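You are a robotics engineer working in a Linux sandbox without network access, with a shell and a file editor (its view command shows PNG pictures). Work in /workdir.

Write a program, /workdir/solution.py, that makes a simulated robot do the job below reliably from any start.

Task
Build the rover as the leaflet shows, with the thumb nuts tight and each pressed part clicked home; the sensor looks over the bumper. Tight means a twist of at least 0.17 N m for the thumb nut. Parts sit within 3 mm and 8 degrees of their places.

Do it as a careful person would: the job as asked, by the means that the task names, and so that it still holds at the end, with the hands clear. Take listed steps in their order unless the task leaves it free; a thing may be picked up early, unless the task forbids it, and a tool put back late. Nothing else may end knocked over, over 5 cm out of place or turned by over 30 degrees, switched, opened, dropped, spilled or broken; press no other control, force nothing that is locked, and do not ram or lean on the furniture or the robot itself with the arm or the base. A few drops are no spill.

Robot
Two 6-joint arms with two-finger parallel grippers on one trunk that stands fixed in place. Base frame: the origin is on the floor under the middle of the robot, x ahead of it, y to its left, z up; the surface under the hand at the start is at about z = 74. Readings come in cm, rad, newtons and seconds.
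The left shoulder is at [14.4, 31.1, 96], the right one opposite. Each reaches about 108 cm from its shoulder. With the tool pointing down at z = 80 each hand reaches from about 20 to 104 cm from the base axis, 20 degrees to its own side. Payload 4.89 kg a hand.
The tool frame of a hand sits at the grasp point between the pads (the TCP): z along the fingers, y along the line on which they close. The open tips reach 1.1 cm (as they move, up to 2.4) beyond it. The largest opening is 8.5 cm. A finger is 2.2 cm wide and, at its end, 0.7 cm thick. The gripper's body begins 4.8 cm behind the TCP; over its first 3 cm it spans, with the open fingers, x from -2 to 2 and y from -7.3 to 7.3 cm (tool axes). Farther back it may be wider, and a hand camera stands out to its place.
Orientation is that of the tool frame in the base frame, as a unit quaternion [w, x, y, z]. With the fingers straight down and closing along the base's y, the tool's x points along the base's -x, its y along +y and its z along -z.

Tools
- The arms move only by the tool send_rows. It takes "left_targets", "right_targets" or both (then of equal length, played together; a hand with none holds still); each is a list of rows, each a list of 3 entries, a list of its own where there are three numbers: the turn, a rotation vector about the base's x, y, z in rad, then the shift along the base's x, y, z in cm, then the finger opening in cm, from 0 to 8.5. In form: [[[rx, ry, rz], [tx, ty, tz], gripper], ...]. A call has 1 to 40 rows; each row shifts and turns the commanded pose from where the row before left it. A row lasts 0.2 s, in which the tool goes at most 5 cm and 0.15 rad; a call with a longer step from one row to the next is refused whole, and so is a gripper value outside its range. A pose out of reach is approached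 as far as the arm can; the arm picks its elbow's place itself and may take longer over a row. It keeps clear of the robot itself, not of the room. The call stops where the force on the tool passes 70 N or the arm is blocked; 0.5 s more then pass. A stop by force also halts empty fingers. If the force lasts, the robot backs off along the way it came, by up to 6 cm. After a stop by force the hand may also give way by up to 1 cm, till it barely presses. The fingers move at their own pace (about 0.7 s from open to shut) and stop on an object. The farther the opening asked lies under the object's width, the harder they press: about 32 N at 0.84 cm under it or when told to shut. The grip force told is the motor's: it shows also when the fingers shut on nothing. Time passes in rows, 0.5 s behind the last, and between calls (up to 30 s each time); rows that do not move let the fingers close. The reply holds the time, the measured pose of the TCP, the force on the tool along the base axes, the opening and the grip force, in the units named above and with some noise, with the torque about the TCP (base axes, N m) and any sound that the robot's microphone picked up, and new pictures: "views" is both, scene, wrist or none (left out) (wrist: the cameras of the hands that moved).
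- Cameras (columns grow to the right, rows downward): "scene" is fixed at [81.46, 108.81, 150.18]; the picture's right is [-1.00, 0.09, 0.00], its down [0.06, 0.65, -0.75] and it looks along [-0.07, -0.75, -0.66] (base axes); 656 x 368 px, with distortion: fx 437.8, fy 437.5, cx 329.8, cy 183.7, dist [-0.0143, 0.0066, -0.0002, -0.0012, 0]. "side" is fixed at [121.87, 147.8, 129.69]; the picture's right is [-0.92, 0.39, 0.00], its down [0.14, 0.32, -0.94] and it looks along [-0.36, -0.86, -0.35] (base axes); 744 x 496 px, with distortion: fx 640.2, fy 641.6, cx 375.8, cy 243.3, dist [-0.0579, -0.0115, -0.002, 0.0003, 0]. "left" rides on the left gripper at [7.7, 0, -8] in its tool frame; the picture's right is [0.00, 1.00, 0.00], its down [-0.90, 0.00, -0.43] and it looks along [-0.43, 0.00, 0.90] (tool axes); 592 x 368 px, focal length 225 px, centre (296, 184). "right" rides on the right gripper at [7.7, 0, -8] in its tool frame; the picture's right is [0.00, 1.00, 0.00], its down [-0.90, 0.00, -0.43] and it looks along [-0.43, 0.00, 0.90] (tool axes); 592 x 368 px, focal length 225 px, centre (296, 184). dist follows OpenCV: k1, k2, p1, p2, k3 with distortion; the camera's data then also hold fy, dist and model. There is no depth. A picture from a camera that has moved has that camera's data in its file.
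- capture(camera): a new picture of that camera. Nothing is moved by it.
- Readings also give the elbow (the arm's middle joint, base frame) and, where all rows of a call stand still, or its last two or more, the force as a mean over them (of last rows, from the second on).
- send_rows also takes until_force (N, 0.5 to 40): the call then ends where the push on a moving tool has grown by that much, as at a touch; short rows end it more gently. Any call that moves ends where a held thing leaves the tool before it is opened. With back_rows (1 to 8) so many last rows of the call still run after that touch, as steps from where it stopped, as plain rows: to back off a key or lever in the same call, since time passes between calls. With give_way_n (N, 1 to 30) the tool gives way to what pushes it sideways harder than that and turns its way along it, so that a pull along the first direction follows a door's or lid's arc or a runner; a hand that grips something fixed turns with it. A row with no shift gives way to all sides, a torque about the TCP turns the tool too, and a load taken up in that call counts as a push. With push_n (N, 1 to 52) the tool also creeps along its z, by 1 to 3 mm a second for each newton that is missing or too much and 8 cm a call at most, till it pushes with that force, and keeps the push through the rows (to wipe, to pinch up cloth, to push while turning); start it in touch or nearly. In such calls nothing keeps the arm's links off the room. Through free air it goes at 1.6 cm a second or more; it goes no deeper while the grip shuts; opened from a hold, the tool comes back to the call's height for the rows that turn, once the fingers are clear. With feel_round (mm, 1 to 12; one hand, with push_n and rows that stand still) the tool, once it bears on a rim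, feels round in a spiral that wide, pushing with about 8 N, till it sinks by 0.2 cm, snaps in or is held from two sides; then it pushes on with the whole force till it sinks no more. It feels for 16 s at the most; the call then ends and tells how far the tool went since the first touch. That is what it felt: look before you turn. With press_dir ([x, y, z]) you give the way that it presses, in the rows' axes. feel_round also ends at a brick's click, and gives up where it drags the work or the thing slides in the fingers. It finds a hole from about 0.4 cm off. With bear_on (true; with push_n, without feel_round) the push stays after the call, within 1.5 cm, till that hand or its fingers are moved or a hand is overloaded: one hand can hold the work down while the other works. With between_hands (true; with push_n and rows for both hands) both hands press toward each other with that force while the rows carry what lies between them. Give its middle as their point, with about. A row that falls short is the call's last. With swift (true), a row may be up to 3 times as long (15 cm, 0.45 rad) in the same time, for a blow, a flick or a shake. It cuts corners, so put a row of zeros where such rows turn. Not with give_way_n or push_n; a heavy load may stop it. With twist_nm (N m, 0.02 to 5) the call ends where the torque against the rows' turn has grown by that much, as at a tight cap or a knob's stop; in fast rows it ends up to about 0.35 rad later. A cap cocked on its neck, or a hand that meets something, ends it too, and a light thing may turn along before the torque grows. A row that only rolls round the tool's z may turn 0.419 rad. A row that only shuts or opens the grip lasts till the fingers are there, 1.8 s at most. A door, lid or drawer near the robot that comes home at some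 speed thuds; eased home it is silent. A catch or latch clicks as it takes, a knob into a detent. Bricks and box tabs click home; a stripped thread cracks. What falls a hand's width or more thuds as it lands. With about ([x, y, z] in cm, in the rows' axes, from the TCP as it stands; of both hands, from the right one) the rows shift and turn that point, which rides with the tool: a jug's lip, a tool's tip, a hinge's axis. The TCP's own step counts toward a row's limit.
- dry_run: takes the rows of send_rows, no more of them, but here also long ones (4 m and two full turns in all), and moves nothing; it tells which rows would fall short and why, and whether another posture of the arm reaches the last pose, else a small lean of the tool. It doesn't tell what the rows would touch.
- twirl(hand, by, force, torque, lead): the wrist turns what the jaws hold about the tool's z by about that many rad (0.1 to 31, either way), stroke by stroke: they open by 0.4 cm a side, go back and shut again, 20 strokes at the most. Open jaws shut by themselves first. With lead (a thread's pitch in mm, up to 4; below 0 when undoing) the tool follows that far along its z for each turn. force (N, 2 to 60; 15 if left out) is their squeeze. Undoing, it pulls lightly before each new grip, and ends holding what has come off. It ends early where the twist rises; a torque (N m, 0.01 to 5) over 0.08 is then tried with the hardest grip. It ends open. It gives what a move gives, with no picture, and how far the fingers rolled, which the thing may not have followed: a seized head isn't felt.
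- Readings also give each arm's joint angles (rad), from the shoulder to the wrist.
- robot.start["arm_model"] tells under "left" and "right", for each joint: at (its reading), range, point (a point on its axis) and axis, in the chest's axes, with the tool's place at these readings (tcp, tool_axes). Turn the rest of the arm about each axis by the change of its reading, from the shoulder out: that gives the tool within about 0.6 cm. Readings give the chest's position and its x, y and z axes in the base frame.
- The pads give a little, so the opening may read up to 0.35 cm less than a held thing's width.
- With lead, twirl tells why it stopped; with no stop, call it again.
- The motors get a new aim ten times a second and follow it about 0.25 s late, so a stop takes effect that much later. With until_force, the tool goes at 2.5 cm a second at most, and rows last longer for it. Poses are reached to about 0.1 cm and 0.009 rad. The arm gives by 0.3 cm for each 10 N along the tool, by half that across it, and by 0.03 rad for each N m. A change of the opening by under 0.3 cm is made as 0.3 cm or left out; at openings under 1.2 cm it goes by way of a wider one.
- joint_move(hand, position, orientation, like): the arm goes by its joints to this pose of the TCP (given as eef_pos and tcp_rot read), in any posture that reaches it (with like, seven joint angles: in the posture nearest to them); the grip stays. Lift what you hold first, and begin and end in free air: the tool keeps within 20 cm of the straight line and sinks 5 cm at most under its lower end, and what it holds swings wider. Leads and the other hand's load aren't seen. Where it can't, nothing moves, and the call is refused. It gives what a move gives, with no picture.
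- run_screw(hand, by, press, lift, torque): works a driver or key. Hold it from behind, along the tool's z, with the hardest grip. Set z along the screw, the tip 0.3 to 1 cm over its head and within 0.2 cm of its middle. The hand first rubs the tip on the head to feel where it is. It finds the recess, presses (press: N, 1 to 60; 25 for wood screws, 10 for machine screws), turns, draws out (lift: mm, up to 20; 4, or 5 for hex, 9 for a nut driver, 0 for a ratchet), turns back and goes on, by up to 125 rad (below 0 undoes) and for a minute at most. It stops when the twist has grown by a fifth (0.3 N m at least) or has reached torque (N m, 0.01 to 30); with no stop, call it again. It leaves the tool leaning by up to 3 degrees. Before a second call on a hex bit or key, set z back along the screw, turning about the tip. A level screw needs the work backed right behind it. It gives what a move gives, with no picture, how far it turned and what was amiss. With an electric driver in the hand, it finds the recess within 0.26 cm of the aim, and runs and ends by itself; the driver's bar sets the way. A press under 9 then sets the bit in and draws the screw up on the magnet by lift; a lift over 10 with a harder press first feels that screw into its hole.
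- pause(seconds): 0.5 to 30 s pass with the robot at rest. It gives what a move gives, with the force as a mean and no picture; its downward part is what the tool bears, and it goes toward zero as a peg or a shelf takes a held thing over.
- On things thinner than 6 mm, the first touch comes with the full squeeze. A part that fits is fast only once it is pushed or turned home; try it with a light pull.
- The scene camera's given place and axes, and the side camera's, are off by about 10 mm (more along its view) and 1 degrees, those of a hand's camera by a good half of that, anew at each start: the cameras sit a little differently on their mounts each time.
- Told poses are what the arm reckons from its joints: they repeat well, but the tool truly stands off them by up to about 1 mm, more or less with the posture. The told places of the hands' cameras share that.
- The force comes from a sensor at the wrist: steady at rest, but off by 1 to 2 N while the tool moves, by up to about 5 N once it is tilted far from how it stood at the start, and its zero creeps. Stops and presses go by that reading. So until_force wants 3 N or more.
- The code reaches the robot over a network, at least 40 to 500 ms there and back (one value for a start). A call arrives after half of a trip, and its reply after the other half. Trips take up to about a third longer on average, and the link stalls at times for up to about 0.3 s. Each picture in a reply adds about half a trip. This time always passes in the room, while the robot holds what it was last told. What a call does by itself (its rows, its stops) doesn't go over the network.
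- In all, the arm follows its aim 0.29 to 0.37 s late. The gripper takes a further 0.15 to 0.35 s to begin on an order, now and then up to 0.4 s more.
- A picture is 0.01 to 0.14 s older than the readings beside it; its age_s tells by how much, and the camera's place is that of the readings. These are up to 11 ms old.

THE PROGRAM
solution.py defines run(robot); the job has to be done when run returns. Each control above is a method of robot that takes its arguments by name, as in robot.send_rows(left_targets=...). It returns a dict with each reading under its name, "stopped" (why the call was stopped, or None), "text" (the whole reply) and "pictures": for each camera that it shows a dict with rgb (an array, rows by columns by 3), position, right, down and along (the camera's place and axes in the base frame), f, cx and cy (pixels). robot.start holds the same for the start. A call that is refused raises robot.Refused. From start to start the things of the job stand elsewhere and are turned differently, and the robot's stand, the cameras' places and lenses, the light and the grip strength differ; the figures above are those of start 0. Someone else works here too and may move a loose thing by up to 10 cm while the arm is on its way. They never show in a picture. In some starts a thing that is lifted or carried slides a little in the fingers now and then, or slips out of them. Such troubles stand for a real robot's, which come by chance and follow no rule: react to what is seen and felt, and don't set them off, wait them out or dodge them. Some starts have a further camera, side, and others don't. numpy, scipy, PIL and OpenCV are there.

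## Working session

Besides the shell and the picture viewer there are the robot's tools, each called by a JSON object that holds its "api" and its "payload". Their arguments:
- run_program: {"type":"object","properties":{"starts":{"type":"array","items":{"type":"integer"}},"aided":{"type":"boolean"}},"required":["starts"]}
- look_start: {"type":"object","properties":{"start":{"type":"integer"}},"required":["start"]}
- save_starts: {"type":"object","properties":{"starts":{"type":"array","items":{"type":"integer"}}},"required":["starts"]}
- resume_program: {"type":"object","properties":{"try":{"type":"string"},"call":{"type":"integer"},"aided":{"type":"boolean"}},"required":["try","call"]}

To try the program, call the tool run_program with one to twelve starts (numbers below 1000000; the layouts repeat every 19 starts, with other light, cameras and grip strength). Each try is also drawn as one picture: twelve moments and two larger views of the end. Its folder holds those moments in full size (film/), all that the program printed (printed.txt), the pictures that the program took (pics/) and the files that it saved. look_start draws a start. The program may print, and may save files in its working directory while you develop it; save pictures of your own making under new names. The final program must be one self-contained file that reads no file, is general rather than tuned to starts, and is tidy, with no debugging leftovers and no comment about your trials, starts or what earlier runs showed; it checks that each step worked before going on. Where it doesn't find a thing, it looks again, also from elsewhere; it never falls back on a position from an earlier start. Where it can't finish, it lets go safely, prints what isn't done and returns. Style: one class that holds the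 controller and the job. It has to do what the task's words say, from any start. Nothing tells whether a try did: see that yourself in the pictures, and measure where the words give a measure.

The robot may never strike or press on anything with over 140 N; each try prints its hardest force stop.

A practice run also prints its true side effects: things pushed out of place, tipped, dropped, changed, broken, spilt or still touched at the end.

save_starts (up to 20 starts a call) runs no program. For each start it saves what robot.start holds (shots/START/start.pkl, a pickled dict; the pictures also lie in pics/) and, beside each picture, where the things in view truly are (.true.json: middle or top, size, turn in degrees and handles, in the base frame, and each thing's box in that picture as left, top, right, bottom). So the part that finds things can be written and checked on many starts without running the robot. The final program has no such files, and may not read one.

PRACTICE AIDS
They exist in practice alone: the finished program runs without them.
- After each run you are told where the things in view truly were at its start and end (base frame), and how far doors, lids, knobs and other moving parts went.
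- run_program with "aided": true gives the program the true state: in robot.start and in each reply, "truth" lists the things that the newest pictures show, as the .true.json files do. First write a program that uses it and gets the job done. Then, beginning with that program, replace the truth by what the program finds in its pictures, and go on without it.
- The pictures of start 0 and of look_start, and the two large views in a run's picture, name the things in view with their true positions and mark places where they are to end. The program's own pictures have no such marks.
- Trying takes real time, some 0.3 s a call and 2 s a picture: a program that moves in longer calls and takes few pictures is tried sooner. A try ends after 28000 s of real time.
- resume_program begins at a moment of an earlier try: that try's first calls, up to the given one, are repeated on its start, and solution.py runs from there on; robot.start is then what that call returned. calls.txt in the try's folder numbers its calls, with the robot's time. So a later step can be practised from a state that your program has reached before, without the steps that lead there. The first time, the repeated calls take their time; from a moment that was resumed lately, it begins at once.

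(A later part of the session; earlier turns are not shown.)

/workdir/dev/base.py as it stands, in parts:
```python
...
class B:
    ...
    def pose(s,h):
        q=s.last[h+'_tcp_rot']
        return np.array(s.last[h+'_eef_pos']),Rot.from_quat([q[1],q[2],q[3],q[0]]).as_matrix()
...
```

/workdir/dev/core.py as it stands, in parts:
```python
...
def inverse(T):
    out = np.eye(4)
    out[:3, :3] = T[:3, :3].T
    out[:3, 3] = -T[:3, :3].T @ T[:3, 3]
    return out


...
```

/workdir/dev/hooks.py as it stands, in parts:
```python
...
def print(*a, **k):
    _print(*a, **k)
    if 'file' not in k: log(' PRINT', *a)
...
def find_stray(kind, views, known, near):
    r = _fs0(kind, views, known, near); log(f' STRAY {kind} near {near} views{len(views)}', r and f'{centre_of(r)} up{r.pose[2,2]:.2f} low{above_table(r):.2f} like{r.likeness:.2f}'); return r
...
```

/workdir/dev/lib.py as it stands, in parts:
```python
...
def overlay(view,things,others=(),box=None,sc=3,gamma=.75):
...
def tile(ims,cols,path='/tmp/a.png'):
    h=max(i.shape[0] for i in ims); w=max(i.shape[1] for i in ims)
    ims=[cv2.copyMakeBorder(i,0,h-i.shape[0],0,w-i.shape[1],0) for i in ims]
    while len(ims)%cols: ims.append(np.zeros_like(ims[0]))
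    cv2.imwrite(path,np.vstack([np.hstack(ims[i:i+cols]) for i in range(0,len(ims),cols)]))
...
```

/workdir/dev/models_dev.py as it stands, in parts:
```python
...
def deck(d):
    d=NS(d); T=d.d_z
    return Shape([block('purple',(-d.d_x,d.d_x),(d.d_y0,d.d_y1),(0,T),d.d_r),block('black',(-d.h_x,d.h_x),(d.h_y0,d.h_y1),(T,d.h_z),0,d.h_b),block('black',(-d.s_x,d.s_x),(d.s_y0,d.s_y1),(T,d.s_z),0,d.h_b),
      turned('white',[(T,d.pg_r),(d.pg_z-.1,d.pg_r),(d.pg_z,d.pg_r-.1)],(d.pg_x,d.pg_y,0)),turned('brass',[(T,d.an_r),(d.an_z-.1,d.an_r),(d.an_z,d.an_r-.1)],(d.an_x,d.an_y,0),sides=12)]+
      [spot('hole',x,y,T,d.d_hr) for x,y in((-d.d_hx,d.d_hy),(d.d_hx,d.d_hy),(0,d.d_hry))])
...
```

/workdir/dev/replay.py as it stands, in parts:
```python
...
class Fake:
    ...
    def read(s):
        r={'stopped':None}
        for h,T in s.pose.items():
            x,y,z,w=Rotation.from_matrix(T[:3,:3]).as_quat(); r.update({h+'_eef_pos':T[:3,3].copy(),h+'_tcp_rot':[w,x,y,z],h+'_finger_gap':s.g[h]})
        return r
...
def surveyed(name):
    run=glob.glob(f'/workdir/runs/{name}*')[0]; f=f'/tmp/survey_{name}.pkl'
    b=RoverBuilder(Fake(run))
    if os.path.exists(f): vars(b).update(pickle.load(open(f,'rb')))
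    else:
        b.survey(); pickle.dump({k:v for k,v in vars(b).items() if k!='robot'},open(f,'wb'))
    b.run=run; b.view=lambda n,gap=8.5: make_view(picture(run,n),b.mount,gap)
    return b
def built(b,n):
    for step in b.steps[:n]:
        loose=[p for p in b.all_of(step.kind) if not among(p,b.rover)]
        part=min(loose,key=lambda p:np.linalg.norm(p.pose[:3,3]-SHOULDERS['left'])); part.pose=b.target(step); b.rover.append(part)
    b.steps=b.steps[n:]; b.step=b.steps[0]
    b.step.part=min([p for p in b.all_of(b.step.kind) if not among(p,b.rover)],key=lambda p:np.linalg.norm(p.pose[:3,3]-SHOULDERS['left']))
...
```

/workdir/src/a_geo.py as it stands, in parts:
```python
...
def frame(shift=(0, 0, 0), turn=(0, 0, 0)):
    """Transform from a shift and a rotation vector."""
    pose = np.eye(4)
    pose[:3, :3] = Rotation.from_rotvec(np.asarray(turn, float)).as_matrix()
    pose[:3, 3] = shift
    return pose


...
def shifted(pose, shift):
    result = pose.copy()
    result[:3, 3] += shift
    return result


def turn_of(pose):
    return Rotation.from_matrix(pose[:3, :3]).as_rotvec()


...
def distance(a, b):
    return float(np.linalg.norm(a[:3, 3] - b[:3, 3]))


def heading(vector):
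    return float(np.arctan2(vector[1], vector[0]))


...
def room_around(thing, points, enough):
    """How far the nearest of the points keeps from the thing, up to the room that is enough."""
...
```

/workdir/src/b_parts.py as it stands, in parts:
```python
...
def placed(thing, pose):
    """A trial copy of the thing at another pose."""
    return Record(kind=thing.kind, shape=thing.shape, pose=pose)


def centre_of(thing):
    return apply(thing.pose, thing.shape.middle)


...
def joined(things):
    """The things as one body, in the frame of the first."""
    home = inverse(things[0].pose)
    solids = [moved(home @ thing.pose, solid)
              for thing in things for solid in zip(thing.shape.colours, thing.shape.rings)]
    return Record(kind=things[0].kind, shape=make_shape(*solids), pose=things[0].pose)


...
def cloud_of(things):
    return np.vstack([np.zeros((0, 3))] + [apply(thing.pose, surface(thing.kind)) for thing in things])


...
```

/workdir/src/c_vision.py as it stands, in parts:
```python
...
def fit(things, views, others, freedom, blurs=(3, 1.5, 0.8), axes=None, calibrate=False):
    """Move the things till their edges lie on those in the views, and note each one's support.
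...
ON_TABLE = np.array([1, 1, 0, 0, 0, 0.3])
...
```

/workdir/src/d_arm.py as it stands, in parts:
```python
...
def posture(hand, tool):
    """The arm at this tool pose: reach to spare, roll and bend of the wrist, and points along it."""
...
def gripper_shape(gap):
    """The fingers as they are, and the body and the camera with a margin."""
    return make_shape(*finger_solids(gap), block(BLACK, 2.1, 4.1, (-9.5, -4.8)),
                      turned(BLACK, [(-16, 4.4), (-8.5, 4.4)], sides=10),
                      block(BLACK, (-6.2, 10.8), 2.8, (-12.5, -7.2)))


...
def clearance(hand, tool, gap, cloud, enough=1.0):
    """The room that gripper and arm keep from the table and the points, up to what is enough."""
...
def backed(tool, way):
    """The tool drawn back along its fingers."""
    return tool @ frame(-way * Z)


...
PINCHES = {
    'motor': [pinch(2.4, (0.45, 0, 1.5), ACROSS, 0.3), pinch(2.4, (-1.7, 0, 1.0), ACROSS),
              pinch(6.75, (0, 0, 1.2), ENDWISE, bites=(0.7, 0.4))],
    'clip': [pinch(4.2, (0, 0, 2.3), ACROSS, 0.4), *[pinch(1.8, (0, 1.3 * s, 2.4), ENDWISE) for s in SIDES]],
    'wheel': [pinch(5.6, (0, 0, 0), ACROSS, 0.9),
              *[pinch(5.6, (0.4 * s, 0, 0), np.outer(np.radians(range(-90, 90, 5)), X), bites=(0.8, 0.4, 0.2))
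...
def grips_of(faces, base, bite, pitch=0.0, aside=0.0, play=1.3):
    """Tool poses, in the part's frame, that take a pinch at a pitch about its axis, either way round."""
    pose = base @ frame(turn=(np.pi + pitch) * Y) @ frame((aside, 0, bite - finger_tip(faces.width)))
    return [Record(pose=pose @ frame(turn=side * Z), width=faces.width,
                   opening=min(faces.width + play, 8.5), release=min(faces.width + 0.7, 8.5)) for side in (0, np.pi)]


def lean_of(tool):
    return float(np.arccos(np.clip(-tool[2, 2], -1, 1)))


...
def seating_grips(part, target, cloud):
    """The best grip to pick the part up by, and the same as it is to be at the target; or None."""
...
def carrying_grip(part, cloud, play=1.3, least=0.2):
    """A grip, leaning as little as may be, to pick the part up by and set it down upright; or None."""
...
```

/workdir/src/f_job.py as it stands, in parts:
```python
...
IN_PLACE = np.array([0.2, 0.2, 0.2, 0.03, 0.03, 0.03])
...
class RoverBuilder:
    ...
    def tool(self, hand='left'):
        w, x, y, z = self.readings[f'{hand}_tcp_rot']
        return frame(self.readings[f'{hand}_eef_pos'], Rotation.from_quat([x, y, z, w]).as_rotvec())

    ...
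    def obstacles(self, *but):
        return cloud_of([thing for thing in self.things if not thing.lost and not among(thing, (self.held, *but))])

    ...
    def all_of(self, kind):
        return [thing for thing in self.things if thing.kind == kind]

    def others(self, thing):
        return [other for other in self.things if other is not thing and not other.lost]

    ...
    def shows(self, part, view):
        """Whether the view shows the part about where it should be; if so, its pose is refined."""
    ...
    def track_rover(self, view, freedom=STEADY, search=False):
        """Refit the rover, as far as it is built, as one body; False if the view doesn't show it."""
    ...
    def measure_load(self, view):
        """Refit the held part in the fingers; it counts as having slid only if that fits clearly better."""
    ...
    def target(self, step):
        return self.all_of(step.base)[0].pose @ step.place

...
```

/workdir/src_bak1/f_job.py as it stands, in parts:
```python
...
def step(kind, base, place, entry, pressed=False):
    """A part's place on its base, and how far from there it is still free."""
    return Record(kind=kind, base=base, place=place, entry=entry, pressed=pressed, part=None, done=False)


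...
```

View /tmp/a.png

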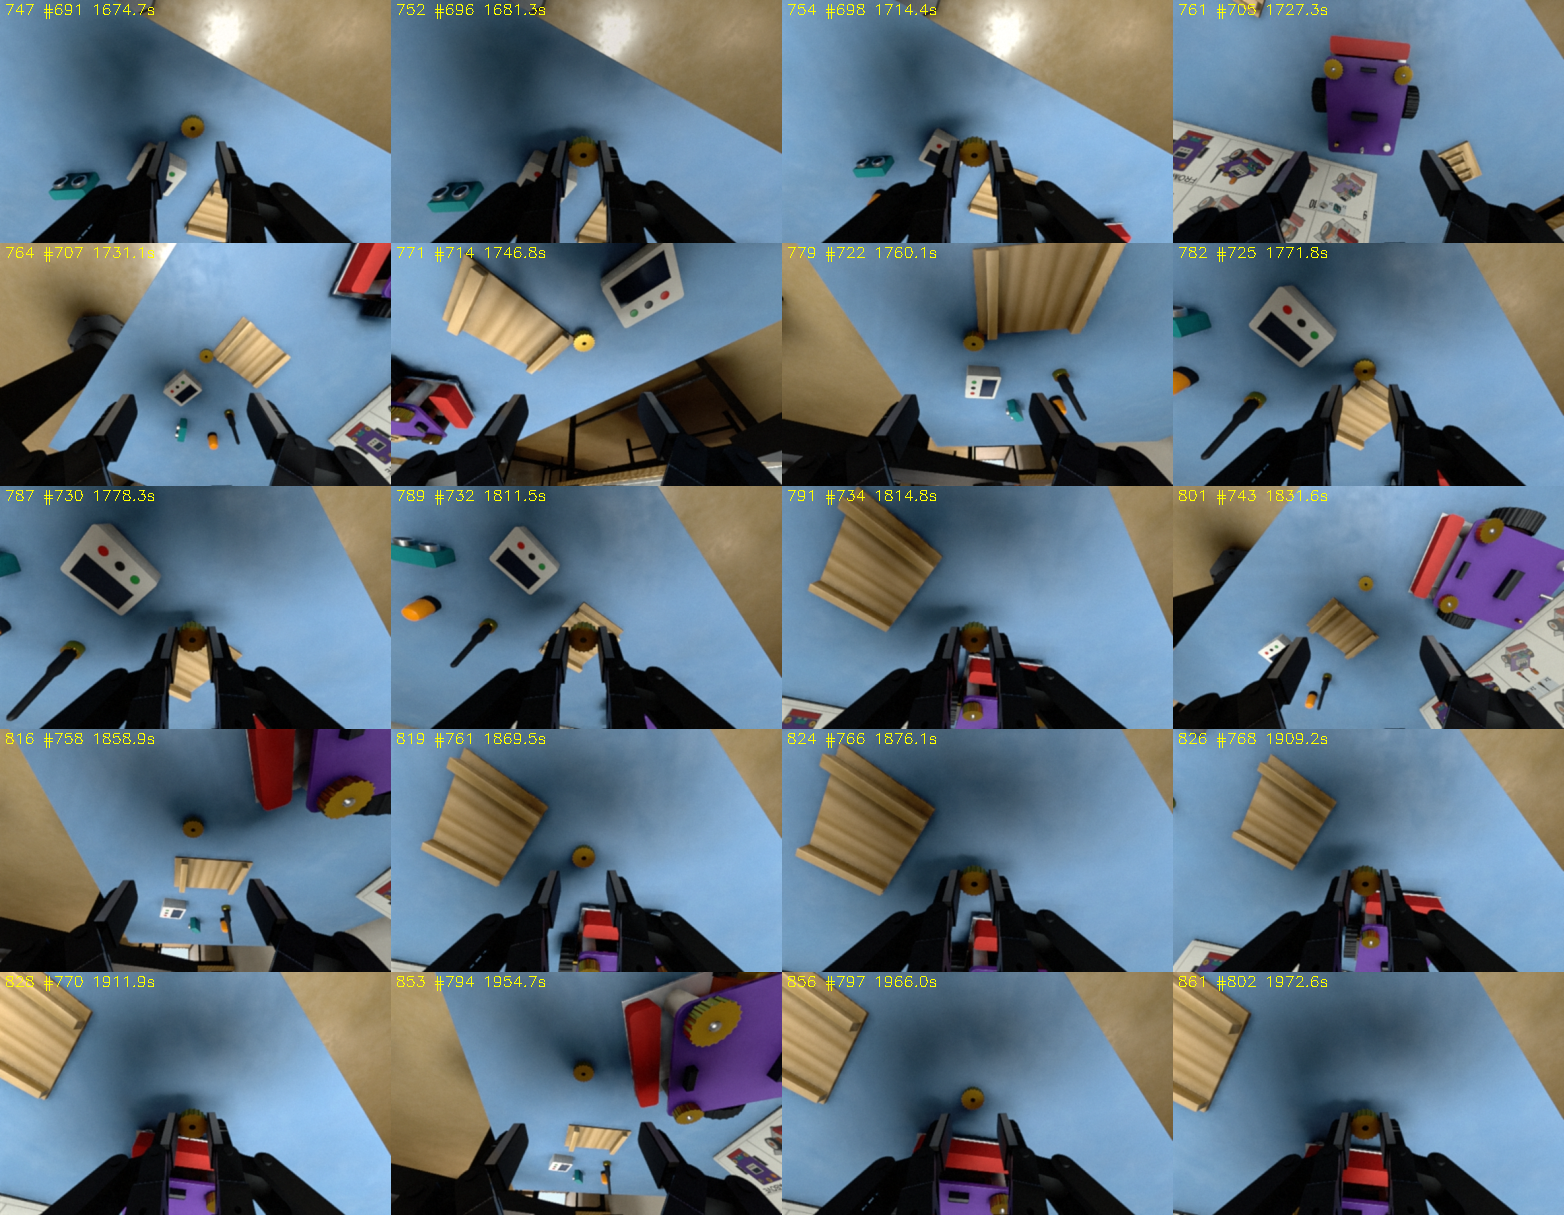

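```bash
cd /workdir && cat > /tmp/t256.py <<'E'
exec(open('/workdir/dev/replay.py').read().split("if __name__")[0])
def P(T): return f'{T[:3,3].round(2)} yaw {np.degrees(heading(T[:3,0])):.0f} up{T[:3,2].round(3)}'
b=surveyed('040_start257'); built(b,14); print(b.track_rover(b.view(761),ON_TABLE,search=True),P(b.rover[0].pose))
T=b.target(b.step); f=PINCHES['nut'][0]
print('nut target',P(T),'spare',max(posture('left',T@g.pose).spare for base in f.frames for g in grips_of(f,base,.5)), 'seating',seating_grips(b.step.part,T,b.obstacles(b.step.part)))
b=surveyed('040_start256'); built(b,11); deck=b.step.part; deck.lost=True
print(b.track_rover(b.view(484,2.3),ON_TABLE),P(b.rover[0].pose))
vs=[b.view(n) for n in (519,521,523)]
t=find_stray('deck',vs,b.others(deck),np.array([81,23,81.])); print(P(t.pose),centre_of(t),t.likeness,t.support)
deck.pose=t.pose; deck.lost=False
cloud=b.obstacles(deck); print('seating',seating_grips(deck,b.target(b.step),cloud)); g=carrying_grip(deck,cloud); tool=deck.pose@g.pose
print('grip',g.pose.round(2),g.opening,P(tool),np.degrees(lean_of(tool)))
v=b.view(526,2.5); print('seen',P(v.tool@frame(4.5*Z)))
ims=[overlay(x,[deck],b.things,sc=1.3) for x in vs]
print(b.shows(deck,v),P(deck.pose))
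ims.append(overlay(v,[deck],b.things,sc=1.3))
for way in (0,.5,1,1.5,2,3.5):
    T=backed(deck.pose@g.pose,way); print(way,clearance('left',T,g.opening,cloud,5),room_around(Record(shape=gripper_shape(2.5),pose=T),cloud_of([deck]),5), room_around(Record(shape=gripper_shape(2.5),pose=T),cloud_of(b.all_of('leaflet')),9))
pickle.dump((deck.pose,b.rover[0].pose),open('/tmp/d256.pkl','wb'))
tile(ims,2)
E
python3 /tmp/t256.py
```

```text
True [90.58 31.55 74.  ] yaw -102 up[0. 0. 1.]
nut target [98.59 29.79 79.5 ] yaw -102 up[0. 0. 1.] spare -1.3732794465338571 seating None
True [82.98 27.29 74.  ] yaw -154 up[0. 0. 1.]
[81.11 23.52 81.03] yaw -149 up[ 0.18   0.186 -0.966] [81.238 23.654 80.323] 0.7473720842468841 0.6172890383374914
seating None
grip [[-0.87 -0.    0.5  -0.92]
 [ 0.   -1.    0.    0.3 ]
 [ 0.5   0.    0.87 -0.65]
 [ 0.    0.    0.    1.  ]] 2.5 [81.6  24.11 81.91] yaw 33 up[-0.26  -0.088 -0.962] 15.923284445689939
seen [82.   23.53 81.88] yaw 33 up[-0.258 -0.084 -0.963]
True [81.09 23.52 81.03] yaw -149 up[ 0.18   0.186 -0.966]
0 1.0498389267045978 -0.31666666666667087 7.612997278778074
0.5 1.4129230049070598 -0.31666666666667087 7.978524912899509
1 1.8231652729997903 -0.31666666666667087 8.321664857466228
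1.5 2.293302587330575 -0.31666666666667087 8.353617367097012
2 2.6533056480349755 -0.16754596756515827 8.37266527301373
3.5 3.4998774261500696 0.8168796866427228 9
```

View /tmp/a.png

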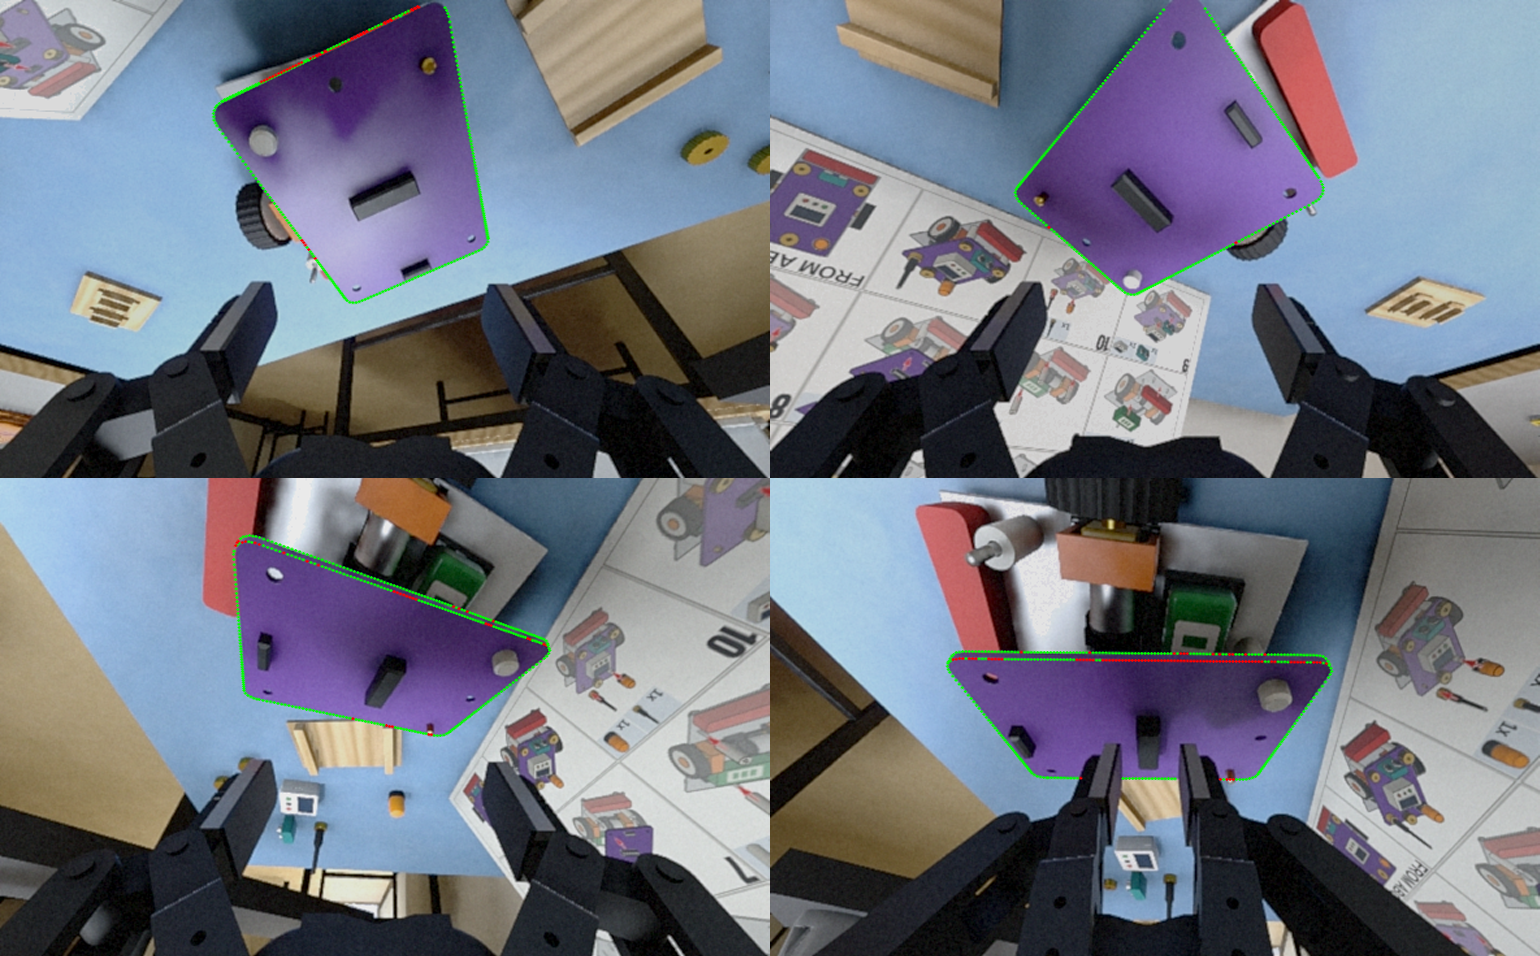

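```bash
cd /workdir && sed -n '134,142p;182,190p;253,261p' runs/040_start257/calls.txt | tr '\n' ';'; echo; cat > /tmp/tw.py <<'E'
exec(open('/workdir/dev/replay.py').read().split("if __name__")[0])
b=surveyed('040_start257'); built(b,4); w=b.step.part; w.lost=True
f=PINCHES['wheel'][0]; gs=grips_of(f,f.frames[0],.9); ims=[]
print(b.track_rover(b.view(130,4.9),ON_TABLE))
for hov,after,side in ((161,167,(169,172)),(214,220,(222,224)),(291,296,())):
    v=b.view(hov,5.5); T=b.target(b.step)
    g=min(gs,key=lambda g:np.linalg.norm(turn_of(inverse(T@g.pose)@v.tool)))
    w.in_hand=inverse(g.pose); w.pose=v.tool@w.in_hand; w.lost=False; b.held=w
    b.measure_load(v); ok=b.track_rover(v); T=b.target(b.step)
    print(hov,ok,'wheel rel target',(inverse(T)@w.pose)[:3,3],np.degrees(turn_of(inverse(T)@w.pose)).round(1),'in hand',(w.in_hand-inverse(g.pose))[:3,3],'rover',b.rover[0].pose[:3,3],round(np.degrees(heading(b.rover[0].pose[:3,0])),2))
    ims.append(overlay(v,[w]+b.rover,b.things,(190,160,400,368),sc=2.4))
    b.held=None; w.lost=True; T0=T
    for n in (after,)+side:
        v=b.view(n,6.3); t=placed(w,shifted(T0,-.15*T0[:3,0])); fit([t],[v],b.others(w),ON_TABLE); w.pose=t.pose; w.lost=False
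        body=joined(b.rover); fit([body],[v],[w],ON_TABLE,(8,4,2,1,.8)); ch=body.pose@inverse(b.rover[0].pose)
        for p in b.rover: p.pose=ch@p.pose
        T=b.target(b.step); m=[p for p in b.rover if p.kind=='motor']; m=min(m,key=lambda p:distance(p.pose,T)); tm=placed(m,m.pose); fit([tm],[v],b.others(m),IN_PLACE)
        print('   ',n,'wheel rel new target',(inverse(T)@t.pose)[:3,3],'rel old',(inverse(T0)@t.pose)[:3,3],f'sup {t.support:.2f} {body.support:.2f}','motor off',(inverse(m.pose)@tm.pose)[:3,3],np.degrees(turn_of(inverse(m.pose)@tm.pose)).round(1),round(np.degrees(heading(b.rover[0].pose[:3,0])),2))
        if n==after: ims.append(overlay(v,[w]+b.rover,b.things,(190,150,400,358),sc=2.4))
tile([ims[i] for i in (0,2,4,1,3,5)],3)
E
python3 /tmp/tw.py
```

```text
134 258.9 s send_rows;135 260.3 s send_rows;136 260.5 s capture;137 263.7 s send_rows;138 268.4 s send_rows;139 270.4 s send_rows;140 271.8 s send_rows;141 272.0 s capture;142 274.0 s send_rows;182 365.9 s send_rows;183 367.3 s send_rows;184 367.5 s capture;185 370.7 s send_rows;186 375.3 s send_rows;187 376.7 s send_rows;188 378.1 s send_rows;189 378.3 s capture;190 380.3 s send_rows;253 523.0 s send_rows;254 524.4 s send_rows;255 524.6 s capture;256 527.8 s send_rows;257 532.4 s send_rows;258 534.2 s send_rows;259 535.9 s send_rows;260 536.1 s capture;261 538.2 s send_rows;
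True
161 True wheel rel target [ 1.618 -0.099  3.893] [ 0.8 -0.6 -0.5] in hand [-0.114 -0.019 -0.006] rover [80.493 32.48  74.   ] -148.0
    167 wheel rel new target [ 1.112 -0.163 -0.   ] rel old [-0.033 -0.111 -0.   ] sup 0.38 0.52 motor off [0.02  0.015 0.048] [ 0.2  1.  -0.4] -147.96
    169 wheel rel new target [ 1.082 -0.112 -0.   ] rel old [-0.074 -0.092 -0.   ] sup 0.30 0.52 motor off [0.021 0.036 0.03 ] [0.1 0.  0.4] -148.14
    172 wheel rel new target [ 1.174 -0.15  -0.   ] rel old [-0.    -0.155 -0.   ] sup 0.77 0.59 motor off [0.033 0.05  0.007] [-0.   0.   0.8] -148.09
214 True wheel rel target [ 1.704 -0.002  3.97 ] [-0.1 -0.4 -0.2] in hand [-0.068 -0.023  0.016] rover [81.488 33.075 74.   ] -148.06
    220 wheel rel new target [ 1.072 -0.109 -0.   ] rel old [-0.01  -0.003 -0.   ] sup 0.45 0.53 motor off [0.005 0.01  0.035] [ 0.   1.  -0.6] -147.62
    222 wheel rel new target [ 1.104 -0.059 -0.   ] rel old [ 0.016  0.014 -0.   ] sup 0.38 0.53 motor off [0.025 0.021 0.049] [-0.1  0.5  0.1] -147.81
    224 wheel rel new target [ 1.202 -0.082 -0.   ] rel old [ 0.072 -0.03  -0.   ] sup 0.73 0.60 motor off [ 0.023  0.038 -0.008] [0.1 0.  1. ] -147.78
291 True wheel rel target [1.828 0.071 4.069] [-0.  -0.3  0.2] in hand [ 0.026 -0.018  0.029] rover [82.478 33.65  74.   ] -147.8
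    296 wheel rel new target [ 0.019  0.024 -0.   ] rel old [-0.01   0.061 -0.   ] sup 0.46 0.56 motor off [0.03 0.03 0.07] [ 0.1  0.2 -0.2] -147.63
```

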